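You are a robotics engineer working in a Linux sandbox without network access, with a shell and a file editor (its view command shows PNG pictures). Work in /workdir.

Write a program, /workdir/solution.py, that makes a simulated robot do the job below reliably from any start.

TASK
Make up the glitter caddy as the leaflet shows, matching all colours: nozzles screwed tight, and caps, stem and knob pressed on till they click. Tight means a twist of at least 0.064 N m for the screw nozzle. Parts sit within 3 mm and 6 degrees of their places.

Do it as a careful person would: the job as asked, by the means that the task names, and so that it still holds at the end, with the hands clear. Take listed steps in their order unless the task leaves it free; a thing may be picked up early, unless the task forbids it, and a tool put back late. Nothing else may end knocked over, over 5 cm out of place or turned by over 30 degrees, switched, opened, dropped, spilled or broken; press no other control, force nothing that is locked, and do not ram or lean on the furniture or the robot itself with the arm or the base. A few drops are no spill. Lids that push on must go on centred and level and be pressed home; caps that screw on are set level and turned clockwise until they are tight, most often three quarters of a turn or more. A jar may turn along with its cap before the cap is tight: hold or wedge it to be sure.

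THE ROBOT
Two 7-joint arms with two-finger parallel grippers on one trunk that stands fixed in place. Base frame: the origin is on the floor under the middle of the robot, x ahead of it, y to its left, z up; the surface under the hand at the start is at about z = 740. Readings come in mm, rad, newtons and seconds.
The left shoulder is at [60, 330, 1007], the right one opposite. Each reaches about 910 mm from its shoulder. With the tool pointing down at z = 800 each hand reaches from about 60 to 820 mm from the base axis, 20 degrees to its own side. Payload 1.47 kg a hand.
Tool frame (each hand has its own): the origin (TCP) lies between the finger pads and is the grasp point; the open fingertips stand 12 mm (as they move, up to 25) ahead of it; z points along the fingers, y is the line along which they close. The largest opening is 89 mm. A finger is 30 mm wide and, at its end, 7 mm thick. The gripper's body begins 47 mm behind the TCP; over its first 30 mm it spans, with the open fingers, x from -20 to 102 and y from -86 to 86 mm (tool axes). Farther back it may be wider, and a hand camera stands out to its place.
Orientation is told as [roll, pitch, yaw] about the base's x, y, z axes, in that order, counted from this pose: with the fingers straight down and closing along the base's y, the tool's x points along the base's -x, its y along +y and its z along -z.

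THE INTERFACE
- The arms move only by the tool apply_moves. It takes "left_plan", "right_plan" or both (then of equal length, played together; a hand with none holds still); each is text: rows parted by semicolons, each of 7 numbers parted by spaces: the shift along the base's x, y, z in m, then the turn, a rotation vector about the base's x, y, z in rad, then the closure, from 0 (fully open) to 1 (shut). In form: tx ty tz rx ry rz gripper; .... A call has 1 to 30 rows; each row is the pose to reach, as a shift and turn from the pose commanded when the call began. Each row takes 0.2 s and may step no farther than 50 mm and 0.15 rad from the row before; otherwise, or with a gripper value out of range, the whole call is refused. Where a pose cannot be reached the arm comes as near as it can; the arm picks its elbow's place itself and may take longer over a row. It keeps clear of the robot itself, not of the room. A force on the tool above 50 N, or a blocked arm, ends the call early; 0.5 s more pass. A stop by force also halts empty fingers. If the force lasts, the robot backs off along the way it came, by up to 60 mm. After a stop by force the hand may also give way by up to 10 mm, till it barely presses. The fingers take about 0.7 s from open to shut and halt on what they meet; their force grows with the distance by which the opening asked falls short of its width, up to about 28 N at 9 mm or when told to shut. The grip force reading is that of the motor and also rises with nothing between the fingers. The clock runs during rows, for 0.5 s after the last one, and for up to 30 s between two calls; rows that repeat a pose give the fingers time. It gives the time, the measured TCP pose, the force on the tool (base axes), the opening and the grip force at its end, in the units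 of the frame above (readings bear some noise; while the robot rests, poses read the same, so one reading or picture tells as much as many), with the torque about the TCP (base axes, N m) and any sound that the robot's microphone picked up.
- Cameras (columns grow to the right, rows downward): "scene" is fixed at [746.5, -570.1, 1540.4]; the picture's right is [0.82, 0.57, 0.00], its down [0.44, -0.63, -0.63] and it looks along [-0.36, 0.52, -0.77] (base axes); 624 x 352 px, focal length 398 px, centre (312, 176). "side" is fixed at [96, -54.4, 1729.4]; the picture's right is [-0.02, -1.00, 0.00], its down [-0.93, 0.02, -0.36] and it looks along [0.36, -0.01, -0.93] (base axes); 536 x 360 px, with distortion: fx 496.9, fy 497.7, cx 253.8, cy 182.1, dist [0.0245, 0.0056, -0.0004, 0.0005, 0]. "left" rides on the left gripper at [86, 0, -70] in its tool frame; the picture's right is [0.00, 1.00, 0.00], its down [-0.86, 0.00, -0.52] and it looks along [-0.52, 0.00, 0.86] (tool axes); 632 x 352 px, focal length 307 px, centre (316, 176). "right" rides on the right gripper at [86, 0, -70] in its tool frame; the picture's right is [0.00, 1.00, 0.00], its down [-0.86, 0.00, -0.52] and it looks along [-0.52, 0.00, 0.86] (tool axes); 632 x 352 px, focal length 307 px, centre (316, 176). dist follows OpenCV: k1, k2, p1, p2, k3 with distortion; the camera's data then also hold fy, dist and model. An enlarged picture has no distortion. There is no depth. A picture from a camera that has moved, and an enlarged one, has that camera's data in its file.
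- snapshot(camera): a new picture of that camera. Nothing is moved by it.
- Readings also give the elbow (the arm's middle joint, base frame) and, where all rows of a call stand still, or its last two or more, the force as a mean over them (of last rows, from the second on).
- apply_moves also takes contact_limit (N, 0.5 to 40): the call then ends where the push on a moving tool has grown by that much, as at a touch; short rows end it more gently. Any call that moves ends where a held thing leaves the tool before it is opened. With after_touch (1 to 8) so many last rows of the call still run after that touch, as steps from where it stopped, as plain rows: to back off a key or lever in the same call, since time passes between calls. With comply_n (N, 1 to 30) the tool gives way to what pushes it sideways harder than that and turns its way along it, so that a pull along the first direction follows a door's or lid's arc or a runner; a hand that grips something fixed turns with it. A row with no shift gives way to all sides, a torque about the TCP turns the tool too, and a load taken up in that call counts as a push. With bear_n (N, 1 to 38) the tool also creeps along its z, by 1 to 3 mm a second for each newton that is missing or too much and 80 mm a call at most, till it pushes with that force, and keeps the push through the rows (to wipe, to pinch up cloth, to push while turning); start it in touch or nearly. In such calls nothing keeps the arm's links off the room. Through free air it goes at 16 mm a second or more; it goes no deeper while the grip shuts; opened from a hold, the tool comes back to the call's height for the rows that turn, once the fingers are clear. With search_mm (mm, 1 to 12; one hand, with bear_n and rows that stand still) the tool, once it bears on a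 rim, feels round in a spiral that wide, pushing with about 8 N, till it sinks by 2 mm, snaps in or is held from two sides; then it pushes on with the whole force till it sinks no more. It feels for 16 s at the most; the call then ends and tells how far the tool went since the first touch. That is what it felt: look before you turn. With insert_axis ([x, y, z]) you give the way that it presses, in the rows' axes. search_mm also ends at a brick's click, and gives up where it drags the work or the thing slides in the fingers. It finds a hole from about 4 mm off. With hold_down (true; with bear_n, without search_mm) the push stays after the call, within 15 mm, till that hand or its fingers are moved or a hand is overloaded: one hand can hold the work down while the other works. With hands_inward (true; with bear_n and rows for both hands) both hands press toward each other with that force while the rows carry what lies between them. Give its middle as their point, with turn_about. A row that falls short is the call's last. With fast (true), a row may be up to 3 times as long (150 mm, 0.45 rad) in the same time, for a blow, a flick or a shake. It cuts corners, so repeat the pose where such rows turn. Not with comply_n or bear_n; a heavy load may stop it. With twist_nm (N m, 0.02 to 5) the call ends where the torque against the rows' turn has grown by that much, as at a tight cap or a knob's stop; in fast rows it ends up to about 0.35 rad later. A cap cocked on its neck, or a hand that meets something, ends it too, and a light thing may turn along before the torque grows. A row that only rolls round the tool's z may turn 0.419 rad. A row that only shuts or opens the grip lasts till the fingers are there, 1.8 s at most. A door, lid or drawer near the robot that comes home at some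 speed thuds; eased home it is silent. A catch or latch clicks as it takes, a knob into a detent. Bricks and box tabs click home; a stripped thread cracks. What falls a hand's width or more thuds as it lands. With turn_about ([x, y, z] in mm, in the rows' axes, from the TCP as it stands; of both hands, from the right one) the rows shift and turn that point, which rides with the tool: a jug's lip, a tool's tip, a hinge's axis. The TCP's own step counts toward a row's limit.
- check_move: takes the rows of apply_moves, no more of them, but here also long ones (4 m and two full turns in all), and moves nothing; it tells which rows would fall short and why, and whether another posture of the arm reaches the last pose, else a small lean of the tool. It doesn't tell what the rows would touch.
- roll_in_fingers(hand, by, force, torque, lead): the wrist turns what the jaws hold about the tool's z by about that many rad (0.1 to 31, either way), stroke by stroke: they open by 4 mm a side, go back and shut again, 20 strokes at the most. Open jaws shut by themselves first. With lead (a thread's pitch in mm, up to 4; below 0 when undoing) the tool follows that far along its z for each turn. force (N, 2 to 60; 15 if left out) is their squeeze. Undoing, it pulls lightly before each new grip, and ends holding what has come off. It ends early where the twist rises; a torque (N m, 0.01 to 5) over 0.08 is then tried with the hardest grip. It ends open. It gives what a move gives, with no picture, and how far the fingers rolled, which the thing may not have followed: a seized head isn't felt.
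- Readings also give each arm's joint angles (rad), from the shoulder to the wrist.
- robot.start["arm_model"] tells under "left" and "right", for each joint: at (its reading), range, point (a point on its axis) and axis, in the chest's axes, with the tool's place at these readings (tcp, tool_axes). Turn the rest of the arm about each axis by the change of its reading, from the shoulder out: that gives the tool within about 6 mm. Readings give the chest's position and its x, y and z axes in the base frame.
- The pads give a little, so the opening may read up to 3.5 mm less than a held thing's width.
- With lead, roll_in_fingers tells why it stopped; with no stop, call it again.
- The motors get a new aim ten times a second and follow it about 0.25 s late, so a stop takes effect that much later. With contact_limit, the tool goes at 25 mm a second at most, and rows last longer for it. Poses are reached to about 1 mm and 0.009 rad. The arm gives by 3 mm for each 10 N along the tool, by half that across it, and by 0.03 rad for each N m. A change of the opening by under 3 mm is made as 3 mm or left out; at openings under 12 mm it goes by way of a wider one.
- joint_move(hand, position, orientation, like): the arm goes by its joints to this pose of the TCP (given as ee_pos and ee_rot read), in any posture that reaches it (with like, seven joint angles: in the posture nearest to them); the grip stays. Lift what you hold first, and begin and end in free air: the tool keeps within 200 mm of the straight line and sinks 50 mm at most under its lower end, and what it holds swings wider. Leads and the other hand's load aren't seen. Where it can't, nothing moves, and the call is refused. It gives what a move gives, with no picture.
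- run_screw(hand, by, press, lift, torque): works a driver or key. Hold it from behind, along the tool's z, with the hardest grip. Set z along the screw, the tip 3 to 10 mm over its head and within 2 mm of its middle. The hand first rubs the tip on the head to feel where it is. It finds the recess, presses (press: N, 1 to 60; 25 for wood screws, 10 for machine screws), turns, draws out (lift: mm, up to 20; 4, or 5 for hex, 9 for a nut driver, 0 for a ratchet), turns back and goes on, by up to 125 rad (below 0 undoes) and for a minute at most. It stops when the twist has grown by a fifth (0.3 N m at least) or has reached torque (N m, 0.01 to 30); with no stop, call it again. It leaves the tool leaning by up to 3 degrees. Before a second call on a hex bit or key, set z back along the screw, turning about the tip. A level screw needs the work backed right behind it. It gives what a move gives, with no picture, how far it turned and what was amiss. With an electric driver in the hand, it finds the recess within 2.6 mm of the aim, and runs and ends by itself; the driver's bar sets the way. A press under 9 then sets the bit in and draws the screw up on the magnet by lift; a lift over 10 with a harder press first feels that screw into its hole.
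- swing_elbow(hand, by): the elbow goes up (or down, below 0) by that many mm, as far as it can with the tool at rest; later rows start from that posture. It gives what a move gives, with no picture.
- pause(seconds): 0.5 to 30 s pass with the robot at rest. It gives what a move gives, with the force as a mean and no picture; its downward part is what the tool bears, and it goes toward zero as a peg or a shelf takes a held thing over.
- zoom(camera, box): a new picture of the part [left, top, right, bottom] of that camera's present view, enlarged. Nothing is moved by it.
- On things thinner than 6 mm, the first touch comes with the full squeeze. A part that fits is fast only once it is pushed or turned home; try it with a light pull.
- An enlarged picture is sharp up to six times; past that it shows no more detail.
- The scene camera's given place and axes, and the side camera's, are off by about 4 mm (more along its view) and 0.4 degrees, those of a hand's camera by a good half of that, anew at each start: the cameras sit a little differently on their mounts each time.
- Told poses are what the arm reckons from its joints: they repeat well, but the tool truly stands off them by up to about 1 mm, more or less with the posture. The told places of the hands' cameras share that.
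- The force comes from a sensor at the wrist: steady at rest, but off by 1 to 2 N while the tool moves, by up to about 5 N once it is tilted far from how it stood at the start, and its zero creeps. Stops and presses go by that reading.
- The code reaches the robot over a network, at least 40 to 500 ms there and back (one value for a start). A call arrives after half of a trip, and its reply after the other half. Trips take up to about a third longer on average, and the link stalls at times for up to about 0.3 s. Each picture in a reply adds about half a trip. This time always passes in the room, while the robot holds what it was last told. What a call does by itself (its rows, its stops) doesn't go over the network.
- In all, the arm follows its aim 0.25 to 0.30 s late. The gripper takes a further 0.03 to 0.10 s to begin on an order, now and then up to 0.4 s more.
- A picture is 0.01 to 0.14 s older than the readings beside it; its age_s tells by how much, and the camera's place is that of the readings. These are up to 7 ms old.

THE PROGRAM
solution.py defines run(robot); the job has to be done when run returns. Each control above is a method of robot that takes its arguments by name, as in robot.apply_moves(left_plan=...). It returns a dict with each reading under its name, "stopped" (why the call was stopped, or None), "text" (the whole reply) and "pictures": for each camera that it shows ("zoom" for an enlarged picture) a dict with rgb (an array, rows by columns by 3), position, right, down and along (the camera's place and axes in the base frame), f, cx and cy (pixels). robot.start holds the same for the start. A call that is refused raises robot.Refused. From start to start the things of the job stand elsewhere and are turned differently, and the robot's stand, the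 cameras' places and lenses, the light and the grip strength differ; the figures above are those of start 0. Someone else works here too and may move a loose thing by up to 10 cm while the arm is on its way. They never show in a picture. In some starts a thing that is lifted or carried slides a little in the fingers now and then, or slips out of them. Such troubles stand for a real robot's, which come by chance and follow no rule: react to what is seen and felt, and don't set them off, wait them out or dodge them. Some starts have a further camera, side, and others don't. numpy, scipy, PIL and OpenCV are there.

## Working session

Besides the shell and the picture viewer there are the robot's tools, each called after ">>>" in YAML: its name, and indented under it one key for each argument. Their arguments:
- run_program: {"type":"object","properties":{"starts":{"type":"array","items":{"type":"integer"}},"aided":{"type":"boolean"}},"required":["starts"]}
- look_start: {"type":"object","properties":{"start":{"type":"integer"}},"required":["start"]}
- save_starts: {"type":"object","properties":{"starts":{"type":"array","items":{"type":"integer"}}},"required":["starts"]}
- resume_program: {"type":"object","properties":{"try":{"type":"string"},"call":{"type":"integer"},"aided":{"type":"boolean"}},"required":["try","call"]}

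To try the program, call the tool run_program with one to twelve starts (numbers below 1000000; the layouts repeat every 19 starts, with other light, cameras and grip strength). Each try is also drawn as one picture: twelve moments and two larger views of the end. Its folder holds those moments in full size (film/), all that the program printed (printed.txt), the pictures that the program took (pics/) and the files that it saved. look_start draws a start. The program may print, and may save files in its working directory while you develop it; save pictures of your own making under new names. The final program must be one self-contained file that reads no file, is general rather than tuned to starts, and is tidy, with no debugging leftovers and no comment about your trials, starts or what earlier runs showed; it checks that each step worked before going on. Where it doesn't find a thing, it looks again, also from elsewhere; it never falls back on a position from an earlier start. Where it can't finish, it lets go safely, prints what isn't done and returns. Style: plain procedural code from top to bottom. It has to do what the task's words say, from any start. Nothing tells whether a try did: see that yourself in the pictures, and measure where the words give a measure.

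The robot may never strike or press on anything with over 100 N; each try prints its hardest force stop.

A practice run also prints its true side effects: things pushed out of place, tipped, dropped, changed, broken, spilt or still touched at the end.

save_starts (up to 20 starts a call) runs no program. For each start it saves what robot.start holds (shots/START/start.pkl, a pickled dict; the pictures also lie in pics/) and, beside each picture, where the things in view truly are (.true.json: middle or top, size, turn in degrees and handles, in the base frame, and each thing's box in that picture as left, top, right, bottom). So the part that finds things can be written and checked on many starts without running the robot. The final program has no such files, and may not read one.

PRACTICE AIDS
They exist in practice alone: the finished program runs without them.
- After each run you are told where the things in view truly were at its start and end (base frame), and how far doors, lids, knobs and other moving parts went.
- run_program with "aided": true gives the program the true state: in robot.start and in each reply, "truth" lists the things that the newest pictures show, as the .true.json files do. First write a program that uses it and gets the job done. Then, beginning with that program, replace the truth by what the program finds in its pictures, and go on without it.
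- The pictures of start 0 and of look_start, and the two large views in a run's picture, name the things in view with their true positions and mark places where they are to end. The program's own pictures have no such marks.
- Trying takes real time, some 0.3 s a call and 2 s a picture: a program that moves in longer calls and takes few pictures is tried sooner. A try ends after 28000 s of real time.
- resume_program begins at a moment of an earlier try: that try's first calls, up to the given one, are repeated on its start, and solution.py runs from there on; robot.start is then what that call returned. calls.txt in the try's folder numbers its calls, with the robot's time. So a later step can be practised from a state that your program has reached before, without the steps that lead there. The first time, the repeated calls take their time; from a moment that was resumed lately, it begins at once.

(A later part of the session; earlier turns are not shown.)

>>> run_program:
  starts: [76,77,78,79,80,81,82,83,84,85,86,87]
  aided: true

```text
start 76: the program ran to its end; ended at 2751 s after 1356 calls; force stops 0; side effects: glitter stem is still touched; picture: runs/034_start76/film.png
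truly, at the start (base frame, mm): cup caddy middle [491.0, -16.0, 762.0], turned -90.0 degrees; glitter bottle middle [594.0, 112.0, 777.0], turned -176.0 degrees; glitter bottle middle [639.0, -142.0, 761.0], turned -38.0 degrees; glitter bottle middle [586.0, -334.0, 777.0], turned -15.0 degrees; glitter bottle middle [596.0, 231.0, 777.0], turned -152.0 degrees; glitter bottle middle [548.0, 245.0, 777.0], turned 23.0 degrees; glitter bottle middle [391.0, -214.0, 777.0], turned 105.0 degrees; screw nozzle middle [442.0, 208.0, 756.0], turned 49.0 degrees; nozzle cap middle [466.0, -259.0, 753.0], turned 42.0 degrees; screw nozzle middle [542.0, -295.0, 756.0], turned 11.0 degrees; nozzle cap middle [481.0, 288.0, 753.0], turned -3.0 degrees; screw nozzle middle [267.0, -128.0, 755.0], turned -151.0 degrees; nozzle cap middle [416.0, -127.0, 753.0], turned 14.0 degrees; screw nozzle middle [396.0, -402.0, 750.0], turned 120.0 degrees; nozzle cap middle [444.0, -167.0, 753.0], turned -99.0 degrees; screw nozzle middle [357.0, -34.0, 756.0], turned 5.0 degrees
truly, at the end (base frame, mm): cup caddy middle [494.0, -17.0, 762.0], turned -91.0 degrees; glitter bottle middle [541.0, -44.0, 789.0], turned 100.0 degrees; glitter bottle middle [493.0, -72.0, 789.0], turned 122.0 degrees; glitter bottle middle [446.0, -43.0, 789.0], turned -86.0 degrees; glitter bottle middle [447.0, 11.0, 789.0], turned 102.0 degrees; glitter bottle middle [495.0, 38.0, 789.0], turned -25.0 degrees; glitter bottle middle [543.0, 10.0, 789.0], turned 4.0 degrees; screw nozzle middle [541.0, -44.0, 826.0], turned 26.0 degrees; nozzle cap middle [541.0, -44.0, 835.0], turned 172.0 degrees; screw nozzle middle [493.0, -72.0, 826.0], turned -69.0 degrees; nozzle cap middle [493.0, -72.0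, 835.0], turned 8.0 degrees; screw nozzle middle [446.0, -43.0, 826.0], turned -178.0 degrees; nozzle cap middle [446.0, -43.0, 835.0], turned -150.0 degrees; screw nozzle middle [447.0, 11.0, 826.0], turned 41.0 degrees; nozzle cap middle [447.0, 11.0, 835.0], turned -53.0 degrees; screw nozzle middle [495.0, 38.0, 826.0], turned -163.0 degrees
CAPPED
t 2751.0 calls 1356 cpu 127

start 77: the program ran to its end; ended at 2751 s after 1537 calls; force stops 0; side effects: none; picture: runs/034_start77/film.png
truly, at the start (base frame, mm): cup caddy middle [436.0, 123.0, 762.0], turned 20.0 degrees; glitter bottle middle [588.0, 53.0, 761.0], turned 68.0 degrees; glitter bottle middle [588.0, 296.0, 761.0], turned 114.0 degrees; glitter bottle middle [305.0, -113.0, 777.0], turned 16.0 degrees; glitter bottle middle [589.0, 234.0, 761.0], turned -97.0 degrees; glitter bottle middle [449.0, 424.0, 777.0], turned 141.0 degrees; glitter bottle middle [436.0, -62.0, 777.0], turned -107.0 degrees; screw nozzle middle [279.0, 439.0, 756.0], turned -13.0 degrees; nozzle cap middle [453.0, -207.0, 747.0], turned 34.0 degrees; screw nozzle middle [356.0, -129.0, 756.0], turned 49.0 degrees; nozzle cap middle [268.0, 395.0, 753.0], turned 62.0 degrees; screw nozzle middle [257.0, 257.0, 756.0], turned 30.0 degrees; nozzle cap middle [314.0, 133.0, 753.0], turned 45.0 degrees; screw nozzle middle [532.0, -237.0, 750.0], turned 109.0 degrees; nozzle cap middle [412.0, 339.0, 753.0], turned 45.0 degrees; screw nozzle middle [251.0, -98.0, 756.0], turned 96.0 degrees
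truly, at the end (base frame, mm): cup caddy middle [435.0, 119.0, 762.0], turned 18.0 degrees; glitter bottle middle [446.0, 173.0, 790.0], turned 32.0 degrees; glitter bottle middle [487.0, 137.0, 790.0], turned -128.0 degrees; glitter bottle middle [476.0, 82.0, 790.0], turned -70.0 degrees; glitter bottle middle [423.0, 64.0, 790.0], turned -164.0 degrees; glitter bottle middle [383.0, 101.0, 790.0], turned 60.0 degrees; glitter bottle middle [394.0, 156.0, 790.0], turned -128.0 degrees; screw nozzle middle [446.0, 173.0, 826.0], turned 94.0 degrees; nozzle cap middle [446.0, 173.0, 835.0], turned -28.0 degrees; screw nozzle middle [487.0, 137.0, 826.0], turned -97.0 degrees; nozzle cap middle [487.0, 137.0, 835.0], turned -78.0 degrees; screw nozzle middle [476.0, 82.0, 826.0], turned -160.0 degrees; nozzle cap middle [476.0, 82.0, 835.0], turned -98.0 degrees; screw nozzle middle [423.0, 64.0, 826.0], turned -169.0 degrees; nozzle cap middle [423.0, 64.0, 835.0], turned -150.0 degrees; screw nozzle middle [383.0, 101.0, 826.0], turned 162.0 degrees
the green cap cannot be reached; trying again
the pink knob is not on its place; trying again
CAPPED
t 2750.8 calls 1537 cpu 174

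start 78: the program ran to its end; ended at 2364 s after 1383 calls; force stops 0; side effects: none; picture: runs/034_start78/film.png
truly, at the start (base frame, mm): cup caddy middle [490.0, 90.0, 762.0], turned -90.0 degrees; glitter bottle middle [592.0, -89.0, 777.0], turned -97.0 degrees; glitter bottle middle [601.0, 92.0, 777.0], turned -62.0 degrees; glitter bottle middle [540.0, -290.0, 752.0], turned 177.0 degrees; glitter bottle middle [607.0, 238.0, 777.0], turned 176.0 degrees; glitter bottle middle [495.0, 285.0, 777.0], turned -101.0 degrees; glitter bottle middle [592.0, -157.0, 777.0], turned -149.0 degrees; screw nozzle middle [406.0, 411.0, 756.0], turned 46.0 degrees; nozzle cap middle [427.0, -215.0, 753.0], turned -141.0 degrees; screw nozzle middle [583.0, -205.0, 756.0], turned 3.0 degrees; nozzle cap middle [577.0, 448.0, 747.0], turned 125.0 degrees; screw nozzle middle [325.0, 211.0, 756.0], turned 46.0 degrees; nozzle cap middle [304.0, -193.0, 753.0], turned -76.0 degrees; screw nozzle middle [364.0, -105.0, 756.0], turned -74.0 degrees; nozzle cap middle [326.0, 355.0, 753.0], turned -61.0 degrees; screw nozzle middle [327.0, -68.0, 756.0], turned -16.0 degrees
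truly, at the end (base frame, mm): cup caddy middle [493.0, 90.0, 762.0], turned -90.0 degrees; glitter bottle middle [540.0, 62.0, 789.0], turned -152.0 degrees; glitter bottle middle [493.0, 35.0, 789.0], turned -124.0 degrees; glitter bottle middle [445.0, 62.0, 789.0], turned 2.0 degrees; glitter bottle middle [445.0, 119.0, 789.0], turned -28.0 degrees; glitter bottle middle [493.0, 145.0, 789.0], turned -136.0 degrees; glitter bottle middle [541.0, 118.0, 789.0], turned 125.0 degrees; screw nozzle middle [540.0, 62.0, 826.0], turned -116.0 degrees; nozzle cap middle [540.0, 62.0, 835.0], turned -58.0 degrees; screw nozzle middle [493.0, 35.0, 826.0], turned -11.0 degrees; nozzle cap middle [493.0, 35.0, 835.0], turned 14.0 degrees; screw nozzle middle [445.0, 62.0, 826.0], turned 176.0 degrees; nozzle cap middle [445.0, 62.0, 835.0], turned -175.0 degrees; screw nozzle middle [445.0, 119.0, 826.0], turned -166.0 degrees; nozzle cap middle [445.0, 119.0, 835.0], turned 113.0 degrees; screw nozzle middle [493.0, 145.0, 826.0], turned -87.0 degrees
stopped in row 3 (right hand): the held thing left the tool; the commanded pose is now the measured one; trying again
the caddy is made up
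t 2364.4 calls 1383 cpu 136

start 79: the program ran to its end; ended at 2751 s after 1212 calls; force stops 0; side effects: none; picture: runs/034_start79/film.png
truly, at the start (base frame, mm): cup caddy middle [490.0, 90.0, 762.0], turned -90.0 degrees; glitter bottle middle [639.0, 8.0, 760.0], turned 113.0 degrees; glitter bottle middle [499.0, 249.0, 777.0], turned -24.0 degrees; glitter bottle middle [500.0, -137.0, 777.0], turned 62.0 degrees; glitter bottle middle [650.0, 269.0, 752.0], turned 92.0 degrees; glitter bottle middle [542.0, 342.0, 777.0], turned -25.0 degrees; glitter bottle middle [594.0, -147.0, 777.0], turned -88.0 degrees; screw nozzle middle [535.0, 404.0, 756.0], turned 119.0 degrees; nozzle cap middle [580.0, -104.0, 753.0], turned 17.0 degrees; screw nozzle middle [422.0, -205.0, 756.0], turned -120.0 degrees; nozzle cap middle [300.0, 371.0, 753.0], turned 24.0 degrees; screw nozzle middle [462.0, -70.0, 756.0], turned 2.0 degrees; nozzle cap middle [351.0, -18.0, 753.0], turned -41.0 degrees; screw nozzle middle [505.0, -189.0, 756.0], turned 177.0 degrees; nozzle cap middle [278.0, 261.0, 747.0], turned 179.0 degrees; screw nozzle middle [642.0, -207.0, 750.0], turned -147.0 degrees
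truly, at the end (base frame, mm): cup caddy middle [494.0, 91.0, 762.0], turned -91.0 degrees; glitter bottle middle [541.0, 63.0, 789.0], turned -174.0 degrees; glitter bottle middle [494.0, 36.0, 789.0], turned -168.0 degrees; glitter bottle middle [446.0, 64.0, 789.0], turned 30.0 degrees; glitter bottle middle [446.0, 120.0, 789.0], turned 178.0 degrees; glitter bottle middle [494.0, 147.0, 789.0], turned -73.0 degrees; glitter bottle middle [542.0, 118.0, 789.0], turned 176.0 degrees; screw nozzle middle [541.0, 63.0, 826.0], turned 44.0 degrees; nozzle cap middle [583.0, -106.0, 753.0], turned -36.0 degrees; screw nozzle middle [494.0, 36.0, 826.0], turned -172.0 degrees; nozzle cap middle [494.0, 36.0, 835.0], turned -120.0 degrees; screw nozzle middle [446.0, 64.0, 826.0], turned -1.0 degrees; nozzle cap middle [446.0, 64.0, 835.0], turned -175.0 degrees; screw nozzle middle [446.0, 120.0, 826.0], turned -148.0 degrees; nozzle cap middle [278.0, 261.0, 747.0], turned 179.0 degrees; screw nozzle middle [494.0, 147.0, 826.0], turned 94.0 degrees
stopped (left hand): the held thing left the tool; the commanded pose is now the measured one; trying again
something is in the way of the red bottle; trying again
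CAPPED
t 2750.6 calls 1212 cpu 156

start 80: the program ran to its end; ended at 2751 s after 1368 calls; force stops 0; side effects: gel cap purple is still touched; picture: runs/034_start80/film.png
truly, at the start (base frame, mm): cup caddy middle [440.0, -60.0, 762.0], turned -90.0 degrees; glitter bottle middle [589.0, -105.0, 760.0], turned -71.0 degrees; glitter bottle middle [549.0, 91.0, 777.0], turned -175.0 degrees; glitter bottle middle [346.0, -380.0, 777.0], turned -172.0 degrees; glitter bottle middle [506.0, -169.0, 777.0], turned -145.0 degrees; glitter bottle middle [590.0, 216.0, 772.0], turned 85.0 degrees; glitter bottle middle [467.0, -315.0, 777.0], turned 117.0 degrees; screw nozzle middle [362.0, 270.0, 756.0], turned -64.0 degrees; nozzle cap middle [542.0, -312.0, 753.0], turned -68.0 degrees; screw nozzle middle [449.0, -401.0, 750.0], turned -95.0 degrees; nozzle cap middle [458.0, 291.0, 747.0], turned 118.0 degrees; screw nozzle middle [396.0, -171.0, 756.0], turned 37.0 degrees; nozzle cap middle [247.0, -96.0, 753.0], turned -49.0 degrees; screw nozzle middle [468.0, -250.0, 756.0], turned 13.0 degrees; nozzle cap middle [318.0, -123.0, 753.0], turned 76.0 degrees; screw nozzle middle [276.0, -355.0, 756.0], turned 56.0 degrees
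truly, at the end (base frame, mm): cup caddy middle [442.0, -58.0, 762.0], turned -91.0 degrees; glitter bottle middle [489.0, -87.0, 789.0], turned 174.0 degrees; glitter bottle middle [442.0, -113.0, 789.0], turned 68.0 degrees; glitter bottle middle [394.0, -85.0, 789.0], turned -64.0 degrees; glitter bottle middle [394.0, -31.0, 789.0], turned 177.0 degrees; glitter bottle middle [443.0, -3.0, 789.0], turned -50.0 degrees; glitter bottle middle [491.0, -32.0, 789.0], turned 38.0 degrees; screw nozzle middle [489.0, -87.0, 826.0], turned 83.0 degrees; nozzle cap middle [489.0, -87.0, 835.0], turned 133.0 degrees; screw nozzle middle [442.0, -113.0, 826.0], turned -25.0 degrees; nozzle cap middle [442.0, -113.0, 835.0], turned 0.0 degrees; screw nozzle middle [394.0, -85.0, 826.0], turned -40.0 degrees; nozzle cap middle [394.0, -85.0, 835.0], turned -160.0 degrees; screw nozzle middle [394.0, -31.0, 826.0], turned 46.0 degrees; nozzle cap middle [319.0, -123.0, 753.0], turned 76.0 degrees; screw nozzle middle [443.0, -3.0, 826.0], turned 105.0 degrees
the red bottle does not go on; trying again
the yellow nozzle has moved; trying again
CAPPED
t 2750.4 calls 1368 cpu 140

start 81: the program ran to its end; ended at 2618 s after 1365 calls; force stops 0; side effects: none; picture: runs/034_start81/film.png
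truly, at the start (base frame, mm): cup caddy middle [490.0, -60.0, 762.0], turned -90.0 degrees; glitter bottle middle [642.0, -191.0, 752.0], turned -89.0 degrees; glitter bottle middle [542.0, 87.0, 777.0], turned -143.0 degrees; glitter bottle middle [425.0, -375.0, 777.0], turned -109.0 degrees; glitter bottle middle [547.0, 175.0, 777.0], turned -97.0 degrees; glitter bottle middle [657.0, 221.0, 753.0], turned -86.0 degrees; glitter bottle middle [579.0, -266.0, 777.0], turned -164.0 degrees; screw nozzle middle [351.0, 59.0, 756.0], turned 64.0 degrees; nozzle cap middle [365.0, -255.0, 753.0], turned -15.0 degrees; screw nozzle middle [586.0, -383.0, 756.0], turned 87.0 degrees; nozzle cap middle [465.0, 87.0, 753.0], turned 15.0 degrees; screw nozzle middle [425.0, 290.0, 750.0], turned 54.0 degrees; nozzle cap middle [489.0, -413.0, 747.0], turned 115.0 degrees; screw nozzle middle [373.0, -423.0, 750.0], turned 65.0 degrees; nozzle cap middle [487.0, 147.0, 753.0], turned 77.0 degrees; screw nozzle middle [265.0, -333.0, 750.0], turned -176.0 degrees
truly, at the end (base frame, mm): cup caddy middle [491.0, -58.0, 762.0], turned -90.0 degrees; glitter bottle middle [539.0, -87.0, 789.0], turned 49.0 degrees; glitter bottle middle [490.0, -113.0, 789.0], turned 91.0 degrees; glitter bottle middle [443.0, -86.0, 789.0], turned -169.0 degrees; glitter bottle middle [444.0, -31.0, 789.0], turned 173.0 degrees; glitter bottle middle [492.0, -3.0, 789.0], turned 100.0 degrees; glitter bottle middle [540.0, -31.0, 789.0], turned 108.0 degrees; screw nozzle middle [539.0, -87.0, 826.0], turned 59.0 degrees; nozzle cap middle [539.0, -87.0, 835.0], turned 78.0 degrees; screw nozzle middle [490.0, -113.0, 826.0], turned -155.0 degrees; nozzle cap middle [490.0, -113.0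, 835.0], turned 27.0 degrees; screw nozzle middle [443.0, -86.0, 826.0], turned 43.0 degrees; nozzle cap middle [443.0, -86.0, 835.0], turned -90.0 degrees; screw nozzle middle [444.0, -31.0, 826.0], turned 37.0 degrees; nozzle cap middle [444.0, -31.0, 835.0], turned -4.0 degrees; screw nozzle middle [492.0, -3.0, 826.0], turned 41.0 degrees
the caddy is made up
t 2617.8 calls 1365 cpu 132

start 82: the program ran to its end; ended at 2706 s after 1476 calls; force stops 0; side effects: none; picture: runs/034_start82/film.png
truly, at the start (base frame, mm): cup caddy middle [544.0, 40.0, 762.0], turned -90.0 degrees; glitter bottle middle [656.0, -105.0, 777.0], turned -72.0 degrees; glitter bottle middle [638.0, 201.0, 777.0], turned 177.0 degrees; glitter bottle middle [519.0, -151.0, 777.0], turned -111.0 degrees; glitter bottle middle [654.0, 265.0, 777.0], turned -87.0 degrees; glitter bottle middle [563.0, 299.0, 777.0], turned 133.0 degrees; glitter bottle middle [569.0, -151.0, 777.0], turned -7.0 degrees; screw nozzle middle [323.0, -44.0, 750.0], turned 132.0 degrees; nozzle cap middle [511.0, -269.0, 753.0], turned 90.0 degrees; screw nozzle middle [608.0, -152.0, 756.0], turned 88.0 degrees; nozzle cap middle [563.0, 365.0, 753.0], turned -15.0 degrees; screw nozzle middle [445.0, 317.0, 756.0], turned -10.0 degrees; nozzle cap middle [361.0, -210.0, 753.0], turned 75.0 degrees; screw nozzle middle [428.0, -249.0, 756.0], turned 70.0 degrees; nozzle cap middle [608.0, 387.0, 747.0], turned -111.0 degrees; screw nozzle middle [392.0, -144.0, 756.0], turned -51.0 degrees
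truly, at the end (base frame, mm): cup caddy middle [547.0, 37.0, 762.0], turned -91.0 degrees; glitter bottle middle [593.0, 9.0, 789.0], turned -109.0 degrees; glitter bottle middle [545.0, -18.0, 789.0], turned 38.0 degrees; glitter bottle middle [500.0, 11.0, 789.0], turned -83.0 degrees; glitter bottle middle [500.0, 66.0, 789.0], turned 132.0 degrees; glitter bottle middle [548.0, 93.0, 789.0], turned -149.0 degrees; glitter bottle middle [595.0, 63.0, 789.0], turned -98.0 degrees; screw nozzle middle [593.0, 9.0, 826.0], turned -125.0 degrees; nozzle cap middle [593.0, 9.0, 835.0], turned 125.0 degrees; screw nozzle middle [545.0, -18.0, 826.0], turned 21.0 degrees; nozzle cap middle [545.0, -18.0, 835.0], turned 7.0 degrees; screw nozzle middle [500.0, 11.0, 826.0], turned 139.0 degrees; nozzle cap middle [500.0, 11.0, 835.0], turned 139.0 degrees; screw nozzle middle [500.0, 66.0, 826.0], turned -127.0 degrees; nozzle cap middle [500.0, 66.0, 835.0], turned 90.0 degrees; screw nozzle middle [548.0, 93.0, 826.0], turned -53.0 degrees
the caddy is made up
t 2705.5 calls 1476 cpu 141

start 83: the program ran to its end; ended at 2575 s after 1436 calls; force stops 0; side effects: none; picture: runs/034_start83/film.png
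truly, at the start (base frame, mm): cup caddy middle [440.0, 140.0, 762.0], turned -90.0 degrees; glitter bottle middle [588.0, 130.0, 762.0], turned 115.0 degrees; glitter bottle middle [552.0, 240.0, 777.0], turned -146.0 degrees; glitter bottle middle [323.0, -235.0, 752.0], turned 6.0 degrees; glitter bottle middle [549.0, 47.0, 777.0], turned -99.0 degrees; glitter bottle middle [544.0, 397.0, 777.0], turned 44.0 degrees; glitter bottle middle [526.0, -187.0, 777.0], turned -88.0 degrees; screw nozzle middle [489.0, 500.0, 750.0], turned -2.0 degrees; nozzle cap middle [525.0, -130.0, 753.0], turned 48.0 degrees; screw nozzle middle [504.0, -70.0, 756.0], turned -13.0 degrees; nozzle cap middle [434.0, 416.0, 753.0], turned -10.0 degrees; screw nozzle middle [286.0, 348.0, 756.0], turned 125.0 degrees; nozzle cap middle [267.0, 101.0, 753.0], turned -18.0 degrees; screw nozzle middle [481.0, -206.0, 748.0], turned -76.0 degrees; nozzle cap middle [301.0, -31.0, 753.0], turned -16.0 degrees; screw nozzle middle [379.0, 4.0, 756.0], turned -97.0 degrees
truly, at the end (base frame, mm): cup caddy middle [441.0, 143.0, 762.0], turned -90.0 degrees; glitter bottle middle [489.0, 114.0, 789.0], turned -174.0 degrees; glitter bottle middle [441.0, 87.0, 789.0], turned -18.0 degrees; glitter bottle middle [394.0, 115.0, 789.0], turned 130.0 degrees; glitter bottle middle [394.0, 170.0, 789.0], turned -96.0 degrees; glitter bottle middle [442.0, 198.0, 789.0], turned -37.0 degrees; glitter bottle middle [490.0, 170.0, 789.0], turned 154.0 degrees; screw nozzle middle [489.0, 114.0, 826.0], turned -82.0 degrees; nozzle cap middle [489.0, 114.0, 835.0], turned -38.0 degrees; screw nozzle middle [441.0, 87.0, 826.0], turned -64.0 degrees; nozzle cap middle [441.0, 87.0, 835.0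], turned -78.0 degrees; screw nozzle middle [394.0, 115.0, 826.0], turned -142.0 degrees; nozzle cap middle [394.0, 115.0, 835.0], turned -76.0 degrees; screw nozzle middle [394.0, 170.0, 826.0], turned -116.0 degrees; nozzle cap middle [394.0, 170.0, 835.0], turned -102.0 degrees; screw nozzle middle [442.0, 198.0, 826.0], turned -157.0 degrees
the caddy is made up
t 2574.9 calls 1436 cpu 126

start 84: the program ran to its end; ended at 2751 s after 1623 calls; force stops 0; side effects: none; picture: runs/034_start84/film.png
truly, at the start (base frame, mm): cup caddy middle [492.0, 27.0, 762.0], turned 100.0 degrees; glitter bottle middle [607.0, 290.0, 777.0], turned 154.0 degrees; glitter bottle middle [573.0, 220.0, 777.0], turned 151.0 degrees; glitter bottle middle [424.0, -325.0, 752.0], turned 2.0 degrees; glitter bottle middle [638.0, 150.0, 759.0], turned 99.0 degrees; glitter bottle middle [547.0, 322.0, 777.0], turned -48.0 degrees; glitter bottle middle [388.0, -211.0, 777.0], turned 15.0 degrees; screw nozzle middle [369.0, 215.0, 756.0], turned 63.0 degrees; nozzle cap middle [576.0, -264.0, 753.0], turned 50.0 degrees; screw nozzle middle [493.0, -253.0, 756.0], turned 16.0 degrees; nozzle cap middle [480.0, 183.0, 753.0], turned 41.0 degrees; screw nozzle middle [315.0, 278.0, 756.0], turned -42.0 degrees; nozzle cap middle [353.0, -48.0, 753.0], turned -1.0 degrees; screw nozzle middle [508.0, -173.0, 756.0], turned -99.0 degrees; nozzle cap middle [349.0, 393.0, 747.0], turned 146.0 degrees; screw nozzle middle [633.0, -256.0, 750.0], turned 80.0 degrees
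truly, at the end (base frame, mm): cup caddy middle [492.0, 29.0, 762.0], turned 100.0 degrees; glitter bottle middle [441.0, 47.0, 790.0], turned -104.0 degrees; glitter bottle middle [483.0, 83.0, 790.0], turned 46.0 degrees; glitter bottle middle [534.0, 64.0, 790.0], turned 117.0 degrees; glitter bottle middle [544.0, 10.0, 790.0], turned -155.0 degrees; glitter bottle middle [502.0, -25.0, 790.0], turned 167.0 degrees; glitter bottle middle [450.0, -7.0, 790.0], turned -91.0 degrees; screw nozzle middle [441.0, 47.0, 826.0], turned -136.0 degrees; nozzle cap middle [441.0, 47.0, 835.0], turned -97.0 degrees; screw nozzle middle [483.0, 83.0, 826.0], turned -111.0 degrees; nozzle cap middle [483.0, 83.0, 835.0], turned -97.0 degrees; screw nozzle middle [534.0, 64.0, 826.0], turned -172.0 degrees; nozzle cap middle [534.0, 64.0, 835.0], turned -54.0 degrees; screw nozzle middle [544.0, 10.0, 826.0], turned -111.0 degrees; nozzle cap middle [544.0, 10.0, 835.0], turned -21.0 degrees; screw nozzle middle [502.0, -25.0, 826.0], turned -102.0 degrees
the blue nozzle has moved; trying again
the pink knob is not on its place; trying again
CAPPED
t 2750.9 calls 1623 cpu 152

start 85: the program ran to its end; ended at 2397 s after 1277 calls; force stops 0; side effects: none; picture: runs/034_start85/film.png
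truly, at the start (base frame, mm): cup caddy middle [440.0, 40.0, 762.0], turned -90.0 degrees; glitter bottle middle [535.0, -98.0, 777.0], turned 126.0 degrees; glitter bottle middle [606.0, 244.0, 752.0], turned -86.0 degrees; glitter bottle middle [463.0, -338.0, 753.0], turned -3.0 degrees; glitter bottle middle [471.0, 261.0, 777.0], turned -93.0 degrees; glitter bottle middle [518.0, 290.0, 777.0], turned -53.0 degrees; glitter bottle middle [418.0, -168.0, 777.0], turned -99.0 degrees; screw nozzle middle [305.0, 344.0, 756.0], turned -20.0 degrees; nozzle cap middle [376.0, -181.0, 753.0], turned -66.0 degrees; screw nozzle middle [528.0, -256.0, 756.0], turned -162.0 degrees; nozzle cap middle [490.0, 399.0, 747.0], turned 93.0 degrees; screw nozzle middle [272.0, -97.0, 756.0], turned -42.0 degrees; nozzle cap middle [367.0, -65.0, 753.0], turned 67.0 degrees; screw nozzle middle [523.0, -148.0, 756.0], turned -31.0 degrees; nozzle cap middle [368.0, -120.0, 753.0], turned 153.0 degrees; screw nozzle middle [227.0, -141.0, 750.0], turned -146.0 degrees
truly, at the end (base frame, mm): cup caddy middle [442.0, 41.0, 762.0], turned -91.0 degrees; glitter bottle middle [489.0, 13.0, 789.0], turned 72.0 degrees; glitter bottle middle [440.0, -15.0, 789.0], turned 80.0 degrees; glitter bottle middle [394.0, 15.0, 789.0], turned 119.0 degrees; glitter bottle middle [394.0, 70.0, 789.0], turned 170.0 degrees; glitter bottle middle [442.0, 97.0, 789.0], turned -133.0 degrees; glitter bottle middle [490.0, 67.0, 789.0], turned 174.0 degrees; screw nozzle middle [489.0, 13.0, 826.0], turned 16.0 degrees; nozzle cap middle [489.0, 13.0, 835.0], turned -63.0 degrees; screw nozzle middle [440.0, -15.0, 826.0], turned -27.0 degrees; nozzle cap middle [440.0, -15.0, 835.0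], turned 8.0 degrees; screw nozzle middle [394.0, 15.0, 826.0], turned -99.0 degrees; nozzle cap middle [394.0, 15.0, 835.0], turned -130.0 degrees; screw nozzle middle [394.0, 70.0, 826.0], turned 62.0 degrees; nozzle cap middle [394.0, 70.0, 835.0], turned -58.0 degrees; screw nozzle middle [442.0, 97.0, 826.0], turned -165.0 degrees
the caddy is made up
t 2396.7 calls 1277 cpu 120

start 86: the program ran to its end; ended at 2627 s after 1306 calls; force stops 0; side effects: none; picture: runs/034_start86/film.png
truly, at the start (base frame, mm): cup caddy middle [502.0, 52.0, 762.0], turned -179.0 degrees; glitter bottle middle [609.0, -114.0, 777.0], turned 27.0 degrees; glitter bottle middle [591.0, 224.0, 777.0], turned -63.0 degrees; glitter bottle middle [525.0, -276.0, 777.0], turned 96.0 degrees; glitter bottle middle [634.0, 54.0, 772.0], turned -88.0 degrees; glitter bottle middle [632.0, 301.0, 772.0], turned -171.0 degrees; glitter bottle middle [543.0, -188.0, 777.0], turned 50.0 degrees; screw nozzle middle [311.0, 239.0, 756.0], turned 75.0 degrees; nozzle cap middle [586.0, -281.0, 753.0], turned 124.0 degrees; screw nozzle middle [388.0, -249.0, 756.0], turned -49.0 degrees; nozzle cap middle [570.0, 348.0, 753.0], turned -13.0 degrees; screw nozzle middle [275.0, -164.0, 750.0], turned 101.0 degrees; nozzle cap middle [293.0, -209.0, 753.0], turned -5.0 degrees; screw nozzle middle [350.0, -261.0, 756.0], turned 72.0 degrees; nozzle cap middle [335.0, -94.0, 753.0], turned -179.0 degrees; screw nozzle middle [287.0, 150.0, 756.0], turned -40.0 degrees
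truly, at the end (base frame, mm): cup caddy middle [503.0, 53.0, 762.0], turned -179.0 degrees; glitter bottle middle [476.0, 5.0, 789.0], turned -24.0 degrees; glitter bottle middle [447.0, 52.0, 789.0], turned -151.0 degrees; glitter bottle middle [476.0, 100.0, 789.0], turned -3.0 degrees; glitter bottle middle [531.0, 101.0, 789.0], turned -114.0 degrees; glitter bottle middle [559.0, 53.0, 789.0], turned 103.0 degrees; glitter bottle middle [531.0, 6.0, 789.0], turned -12.0 degrees; screw nozzle middle [476.0, 5.0, 826.0], turned -12.0 degrees; nozzle cap middle [476.0, 5.0, 835.0], turned -38.0 degrees; screw nozzle middle [447.0, 52.0, 826.0], turned -113.0 degrees; nozzle cap middle [447.0, 52.0, 835.0], turned -154.0 degrees; screw nozzle middle [476.0, 100.0, 826.0], turned -156.0 degrees; nozzle cap middle [476.0, 100.0, 835.0], turned -80.0 degrees; screw nozzle middle [531.0, 101.0, 826.0], turned -96.0 degrees; nozzle cap middle [531.0, 101.0, 835.0], turned -28.0 degrees; screw nozzle middle [559.0, 53.0, 826.0], turned -72.0 degrees
the green nozzle has moved; trying again
the caddy is made up
t 2627.0 calls 1306 cpu 136

start 87: the program ran to its end; ended at 2752 s after 1320 calls; force stops 0; side effects: none; picture: runs/034_start87/film.png
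truly, at the start (base frame, mm): cup caddy middle [590.0, 190.0, 762.0], turned -90.0 degrees; glitter bottle middle [615.0, 365.0, 777.0], turned -175.0 degrees; glitter bottle middle [661.0, 301.0, 777.0], turned -159.0 degrees; glitter bottle middle [517.0, -66.0, 777.0], turned -85.0 degrees; glitter bottle middle [704.0, 199.0, 777.0], turned 85.0 degrees; glitter bottle middle [650.0, 449.0, 777.0], turned -107.0 degrees; glitter bottle middle [453.0, -80.0, 777.0], turned -177.0 degrees; screw nozzle middle [556.0, 509.0, 756.0], turned -42.0 degrees; nozzle cap middle [656.0, -160.0, 747.0], turned -165.0 degrees; screw nozzle middle [588.0, -61.0, 756.0], turned -124.0 degrees; nozzle cap middle [434.0, 327.0, 753.0], turned -123.0 degrees; screw nozzle middle [457.0, 121.0, 756.0], turned 1.0 degrees; nozzle cap middle [584.0, 42.0, 753.0], turned 120.0 degrees; screw nozzle middle [455.0, 1.0, 756.0], turned -24.0 degrees; nozzle cap middle [536.0, 377.0, 753.0], turned 63.0 degrees; screw nozzle middle [528.0, 61.0, 756.0], turned -177.0 degrees
truly, at the end (base frame, mm): cup caddy middle [592.0, 190.0, 762.0], turned -91.0 degrees; glitter bottle middle [640.0, 163.0, 789.0], turned 95.0 degrees; glitter bottle middle [591.0, 136.0, 789.0], turned 76.0 degrees; glitter bottle middle [543.0, 163.0, 789.0], turned 158.0 degrees; glitter bottle middle [545.0, 219.0, 789.0], turned 19.0 degrees; glitter bottle middle [593.0, 246.0, 789.0], turned -177.0 degrees; glitter bottle middle [640.0, 217.0, 789.0], turned 126.0 degrees; screw nozzle middle [640.0, 163.0, 826.0], turned 57.0 degrees; nozzle cap middle [640.0, 163.0, 835.0], turned -113.0 degrees; screw nozzle middle [591.0, 136.0, 826.0], turned -162.0 degrees; nozzle cap middle [591.0, 136.0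, 835.0], turned -113.0 degrees; screw nozzle middle [543.0, 163.0, 826.0], turned -55.0 degrees; nozzle cap middle [543.0, 163.0, 835.0], turned 56.0 degrees; screw nozzle middle [545.0, 219.0, 826.0], turned 61.0 degrees; nozzle cap middle [545.0, 219.0, 835.0], turned -77.0 degrees; screw nozzle middle [593.0, 246.0, 826.0], turned 28.0 degrees
CAPPED
t 2751.9 calls 1320 cpu 125
```

```bash
cd /workdir/runs; for s in 76 77 78 79 80 81 82 83 84 85 86 87; do echo -n "$s: "; grep -E ' fit (bottle green|nozzle green|cap green|stem|knob)' 034_start$s/trace.txt | awk '{printf "%s:%s ", $4, $1}'; echo -n " last: "; grep -E '^ *[0-9.]+ #[0-9]+ +fit ' 034_start$s/trace.txt | tail -1; grep '!!' 034_start$s/trace.txt | cut -c1-150; done; head -c 1500 034_start79/calls.txt; echo; sed -n 300,330p 034_start79/calls.txt | cut -c1-150
```

```text
76: bottle:97.5 nozzle:460.7 cap:2059.1 stem:2700.5  last:  2700.5 #1325 fit stem wood
77: bottle:87.9 nozzle:476.1 cap:1842.8 stem:2508.7 knob:2580.0  last:  2580.0 #1412 fit knob pink
 2656.7 #1463    !! feel_top the pink knob is not on its place
78: bottle:84.1 nozzle:419.7 cap:1625.7 stem:2280.5 knob:2321.8  last:  2321.8 #1351 fit knob pink
 1696.5 #920    !! set_on stopped in row 3 (right hand): the held thing left the tool; the commanded pose is now the measured one
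79: bottle:109.8 nozzle:919.6 cap:2464.4  last:  2740.9 #1208 fit cap red
  229.6 #111    !! set_on stopped (left hand): the held thing left the tool; the commanded pose is now the measured one
  462.6 #220    !! pick_up something is in the way of the red bottle
80: bottle:96.0 nozzle:743.8 cap:2209.1  last:  2660.0 #1322 fit cap purple
  502.3 #278    !! set_on the red bottle does not go on
  955.1 #503    !! pick_up the yellow nozzle has moved
81: bottle:91.0 nozzle:531.8 cap:1924.1 stem:2500.8 knob:2549.0  last:  2549.0 #1321 fit knob pink
82: bottle:82.2 nozzle:430.1 cap:1961.1 stem:2580.4 knob:2624.0  last:  2624.0 #1419 fit knob pink
83: bottle:90.3 nozzle:506.4 cap:1890.0 stem:2414.0 knob:2478.6  last:  2478.6 #1365 fit knob pink
84: bottle:82.1 nozzle:448.0 cap:1686.8 stem:2309.1 knob:2358.9  last:  2358.9 #1323 fit knob pink
 1453.9 #766    !! pick_up the blue nozzle has moved
 2627.1 #1520    !! feel_top the pink knob is not on its place
85: bottle:87.6 nozzle:425.6 cap:1688.2 stem:2298.2 knob:2345.0  last:  2345.0 #1242 fit knob pink
86: bottle:95.4 nozzle:449.5 cap:1839.3 stem:2525.0 knob:2575.6  last:  2575.6 #1273 fit knob pink
  471.6 #252    !! pick_up the green nozzle has moved
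87: bottle:113.5 nozzle:472.5 cap:1883.8 stem:2630.2 knob:2694.0  last:  2694.0 #1285 fit knob pink
1 5.4 s joint_move
2 9.1 s joint_move
3 10.8 s joint_move
4 12.4 s apply_moves
5 12.9 s zoom
6 16.2 s joint_move
7 17.9 s apply_moves
8 18.3 s zoom
9 22.2 s apply_moves
10 22.6 s zoom
11 25.6 s apply_moves
12 26.1 s zoom
13 29.6 s joint_move
14 31.2 s apply_moves
15 31.7 s zoom
16 34.4 s joint_move
17 36.0 s apply_moves
18 36.5 s zoom
19 38.2 s apply_moves
20 41.6 s joint_move
21 44.5 s joint_move
22 46.2 s apply_moves
23 46.7 s zoom
24 51.7 s joint_move
25 53.4 s apply_moves
26 53.8 s zoom
27 56.5 s apply_moves
28 57.0 s zoom
29 60.2 s joint_move
30 61.8 s apply_moves
31 62.2 s zoom
32 65.9 s joint_move
33 67.6 s apply_moves
34 68.0 s zoom
35 70.8 s joint_move
36 72.4 s apply_moves
37 72.8 s zoom
38 74.6 s apply_moves
39 78.5 s joint_move
40 80.1 s apply_moves
41 80.6 s zoom
42 82.9 s apply_moves
43 83.4 s zoom
44 85.6 s apply_moves
45 86.1 s zoom
46 88.7 s joint_move
47 90.3 s apply_moves
48 90.7 s zoom
49 93.2 s apply_moves
50 93.7 s zoom
51 96.2 s apply_moves
52 96.7 s zoom
53 100.1 s joint_move
54 102.3 s joint_move
55 104.0 s apply_moves
56 104.5 s zoom
57 106.8 s apply_moves
58 107.3 s zoom
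59 109.8 s apply_moves
60 110.3 s zoom
61 133.3 s apply_moves
62 133.7 s zoom
63 135.4 s apply_moves
64 136.6 s apply_moves
65 139.2 s joint_move
66 141.0 s apply_moves
67 141.5 s zoom
68 146.4 s apply_moves
69 146.9 s zoom
70 149.1 s apply_moves
71 150.3 s apply_moves
72 153.1 s joint_move
73 155.2 s apply_moves
74 155.7 s zoom
75 158.2 s apply_moves
76 159.7 s apply_moves
77 163.9
300 622.2 s apply_moves
301 622.8 s zoom
302 626.3 s joint_move
303 628.6 s apply_moves
304 629.0 s zoom
305 631.4 s apply_moves
306 631.9 s zoom
307 634.1 s apply_moves
308 634.7 s zoom
309 637.4 s joint_move
310 639.4 s apply_moves
311 639.9 s zoom
312 642.2 s apply_moves
313 642.7 s zoom
314 646.3 s joint_move
315 648.0 s apply_moves
316 648.4 s zoom
317 652.6 s joint_move
318 655.0 s apply_moves
319 655.5 s zoom
320 669.1 s joint_move
321 672.3 s joint_move
322 675.0 s apply_moves
323 675.4 s zoom
324 677.1 s apply_moves
325 679.7 s joint_move
326 681.5 s apply_moves
327 682.0 s zoom
328 684.6 s apply_moves
329 686.4 s joint_move
330 688.0 s apply_moves
```

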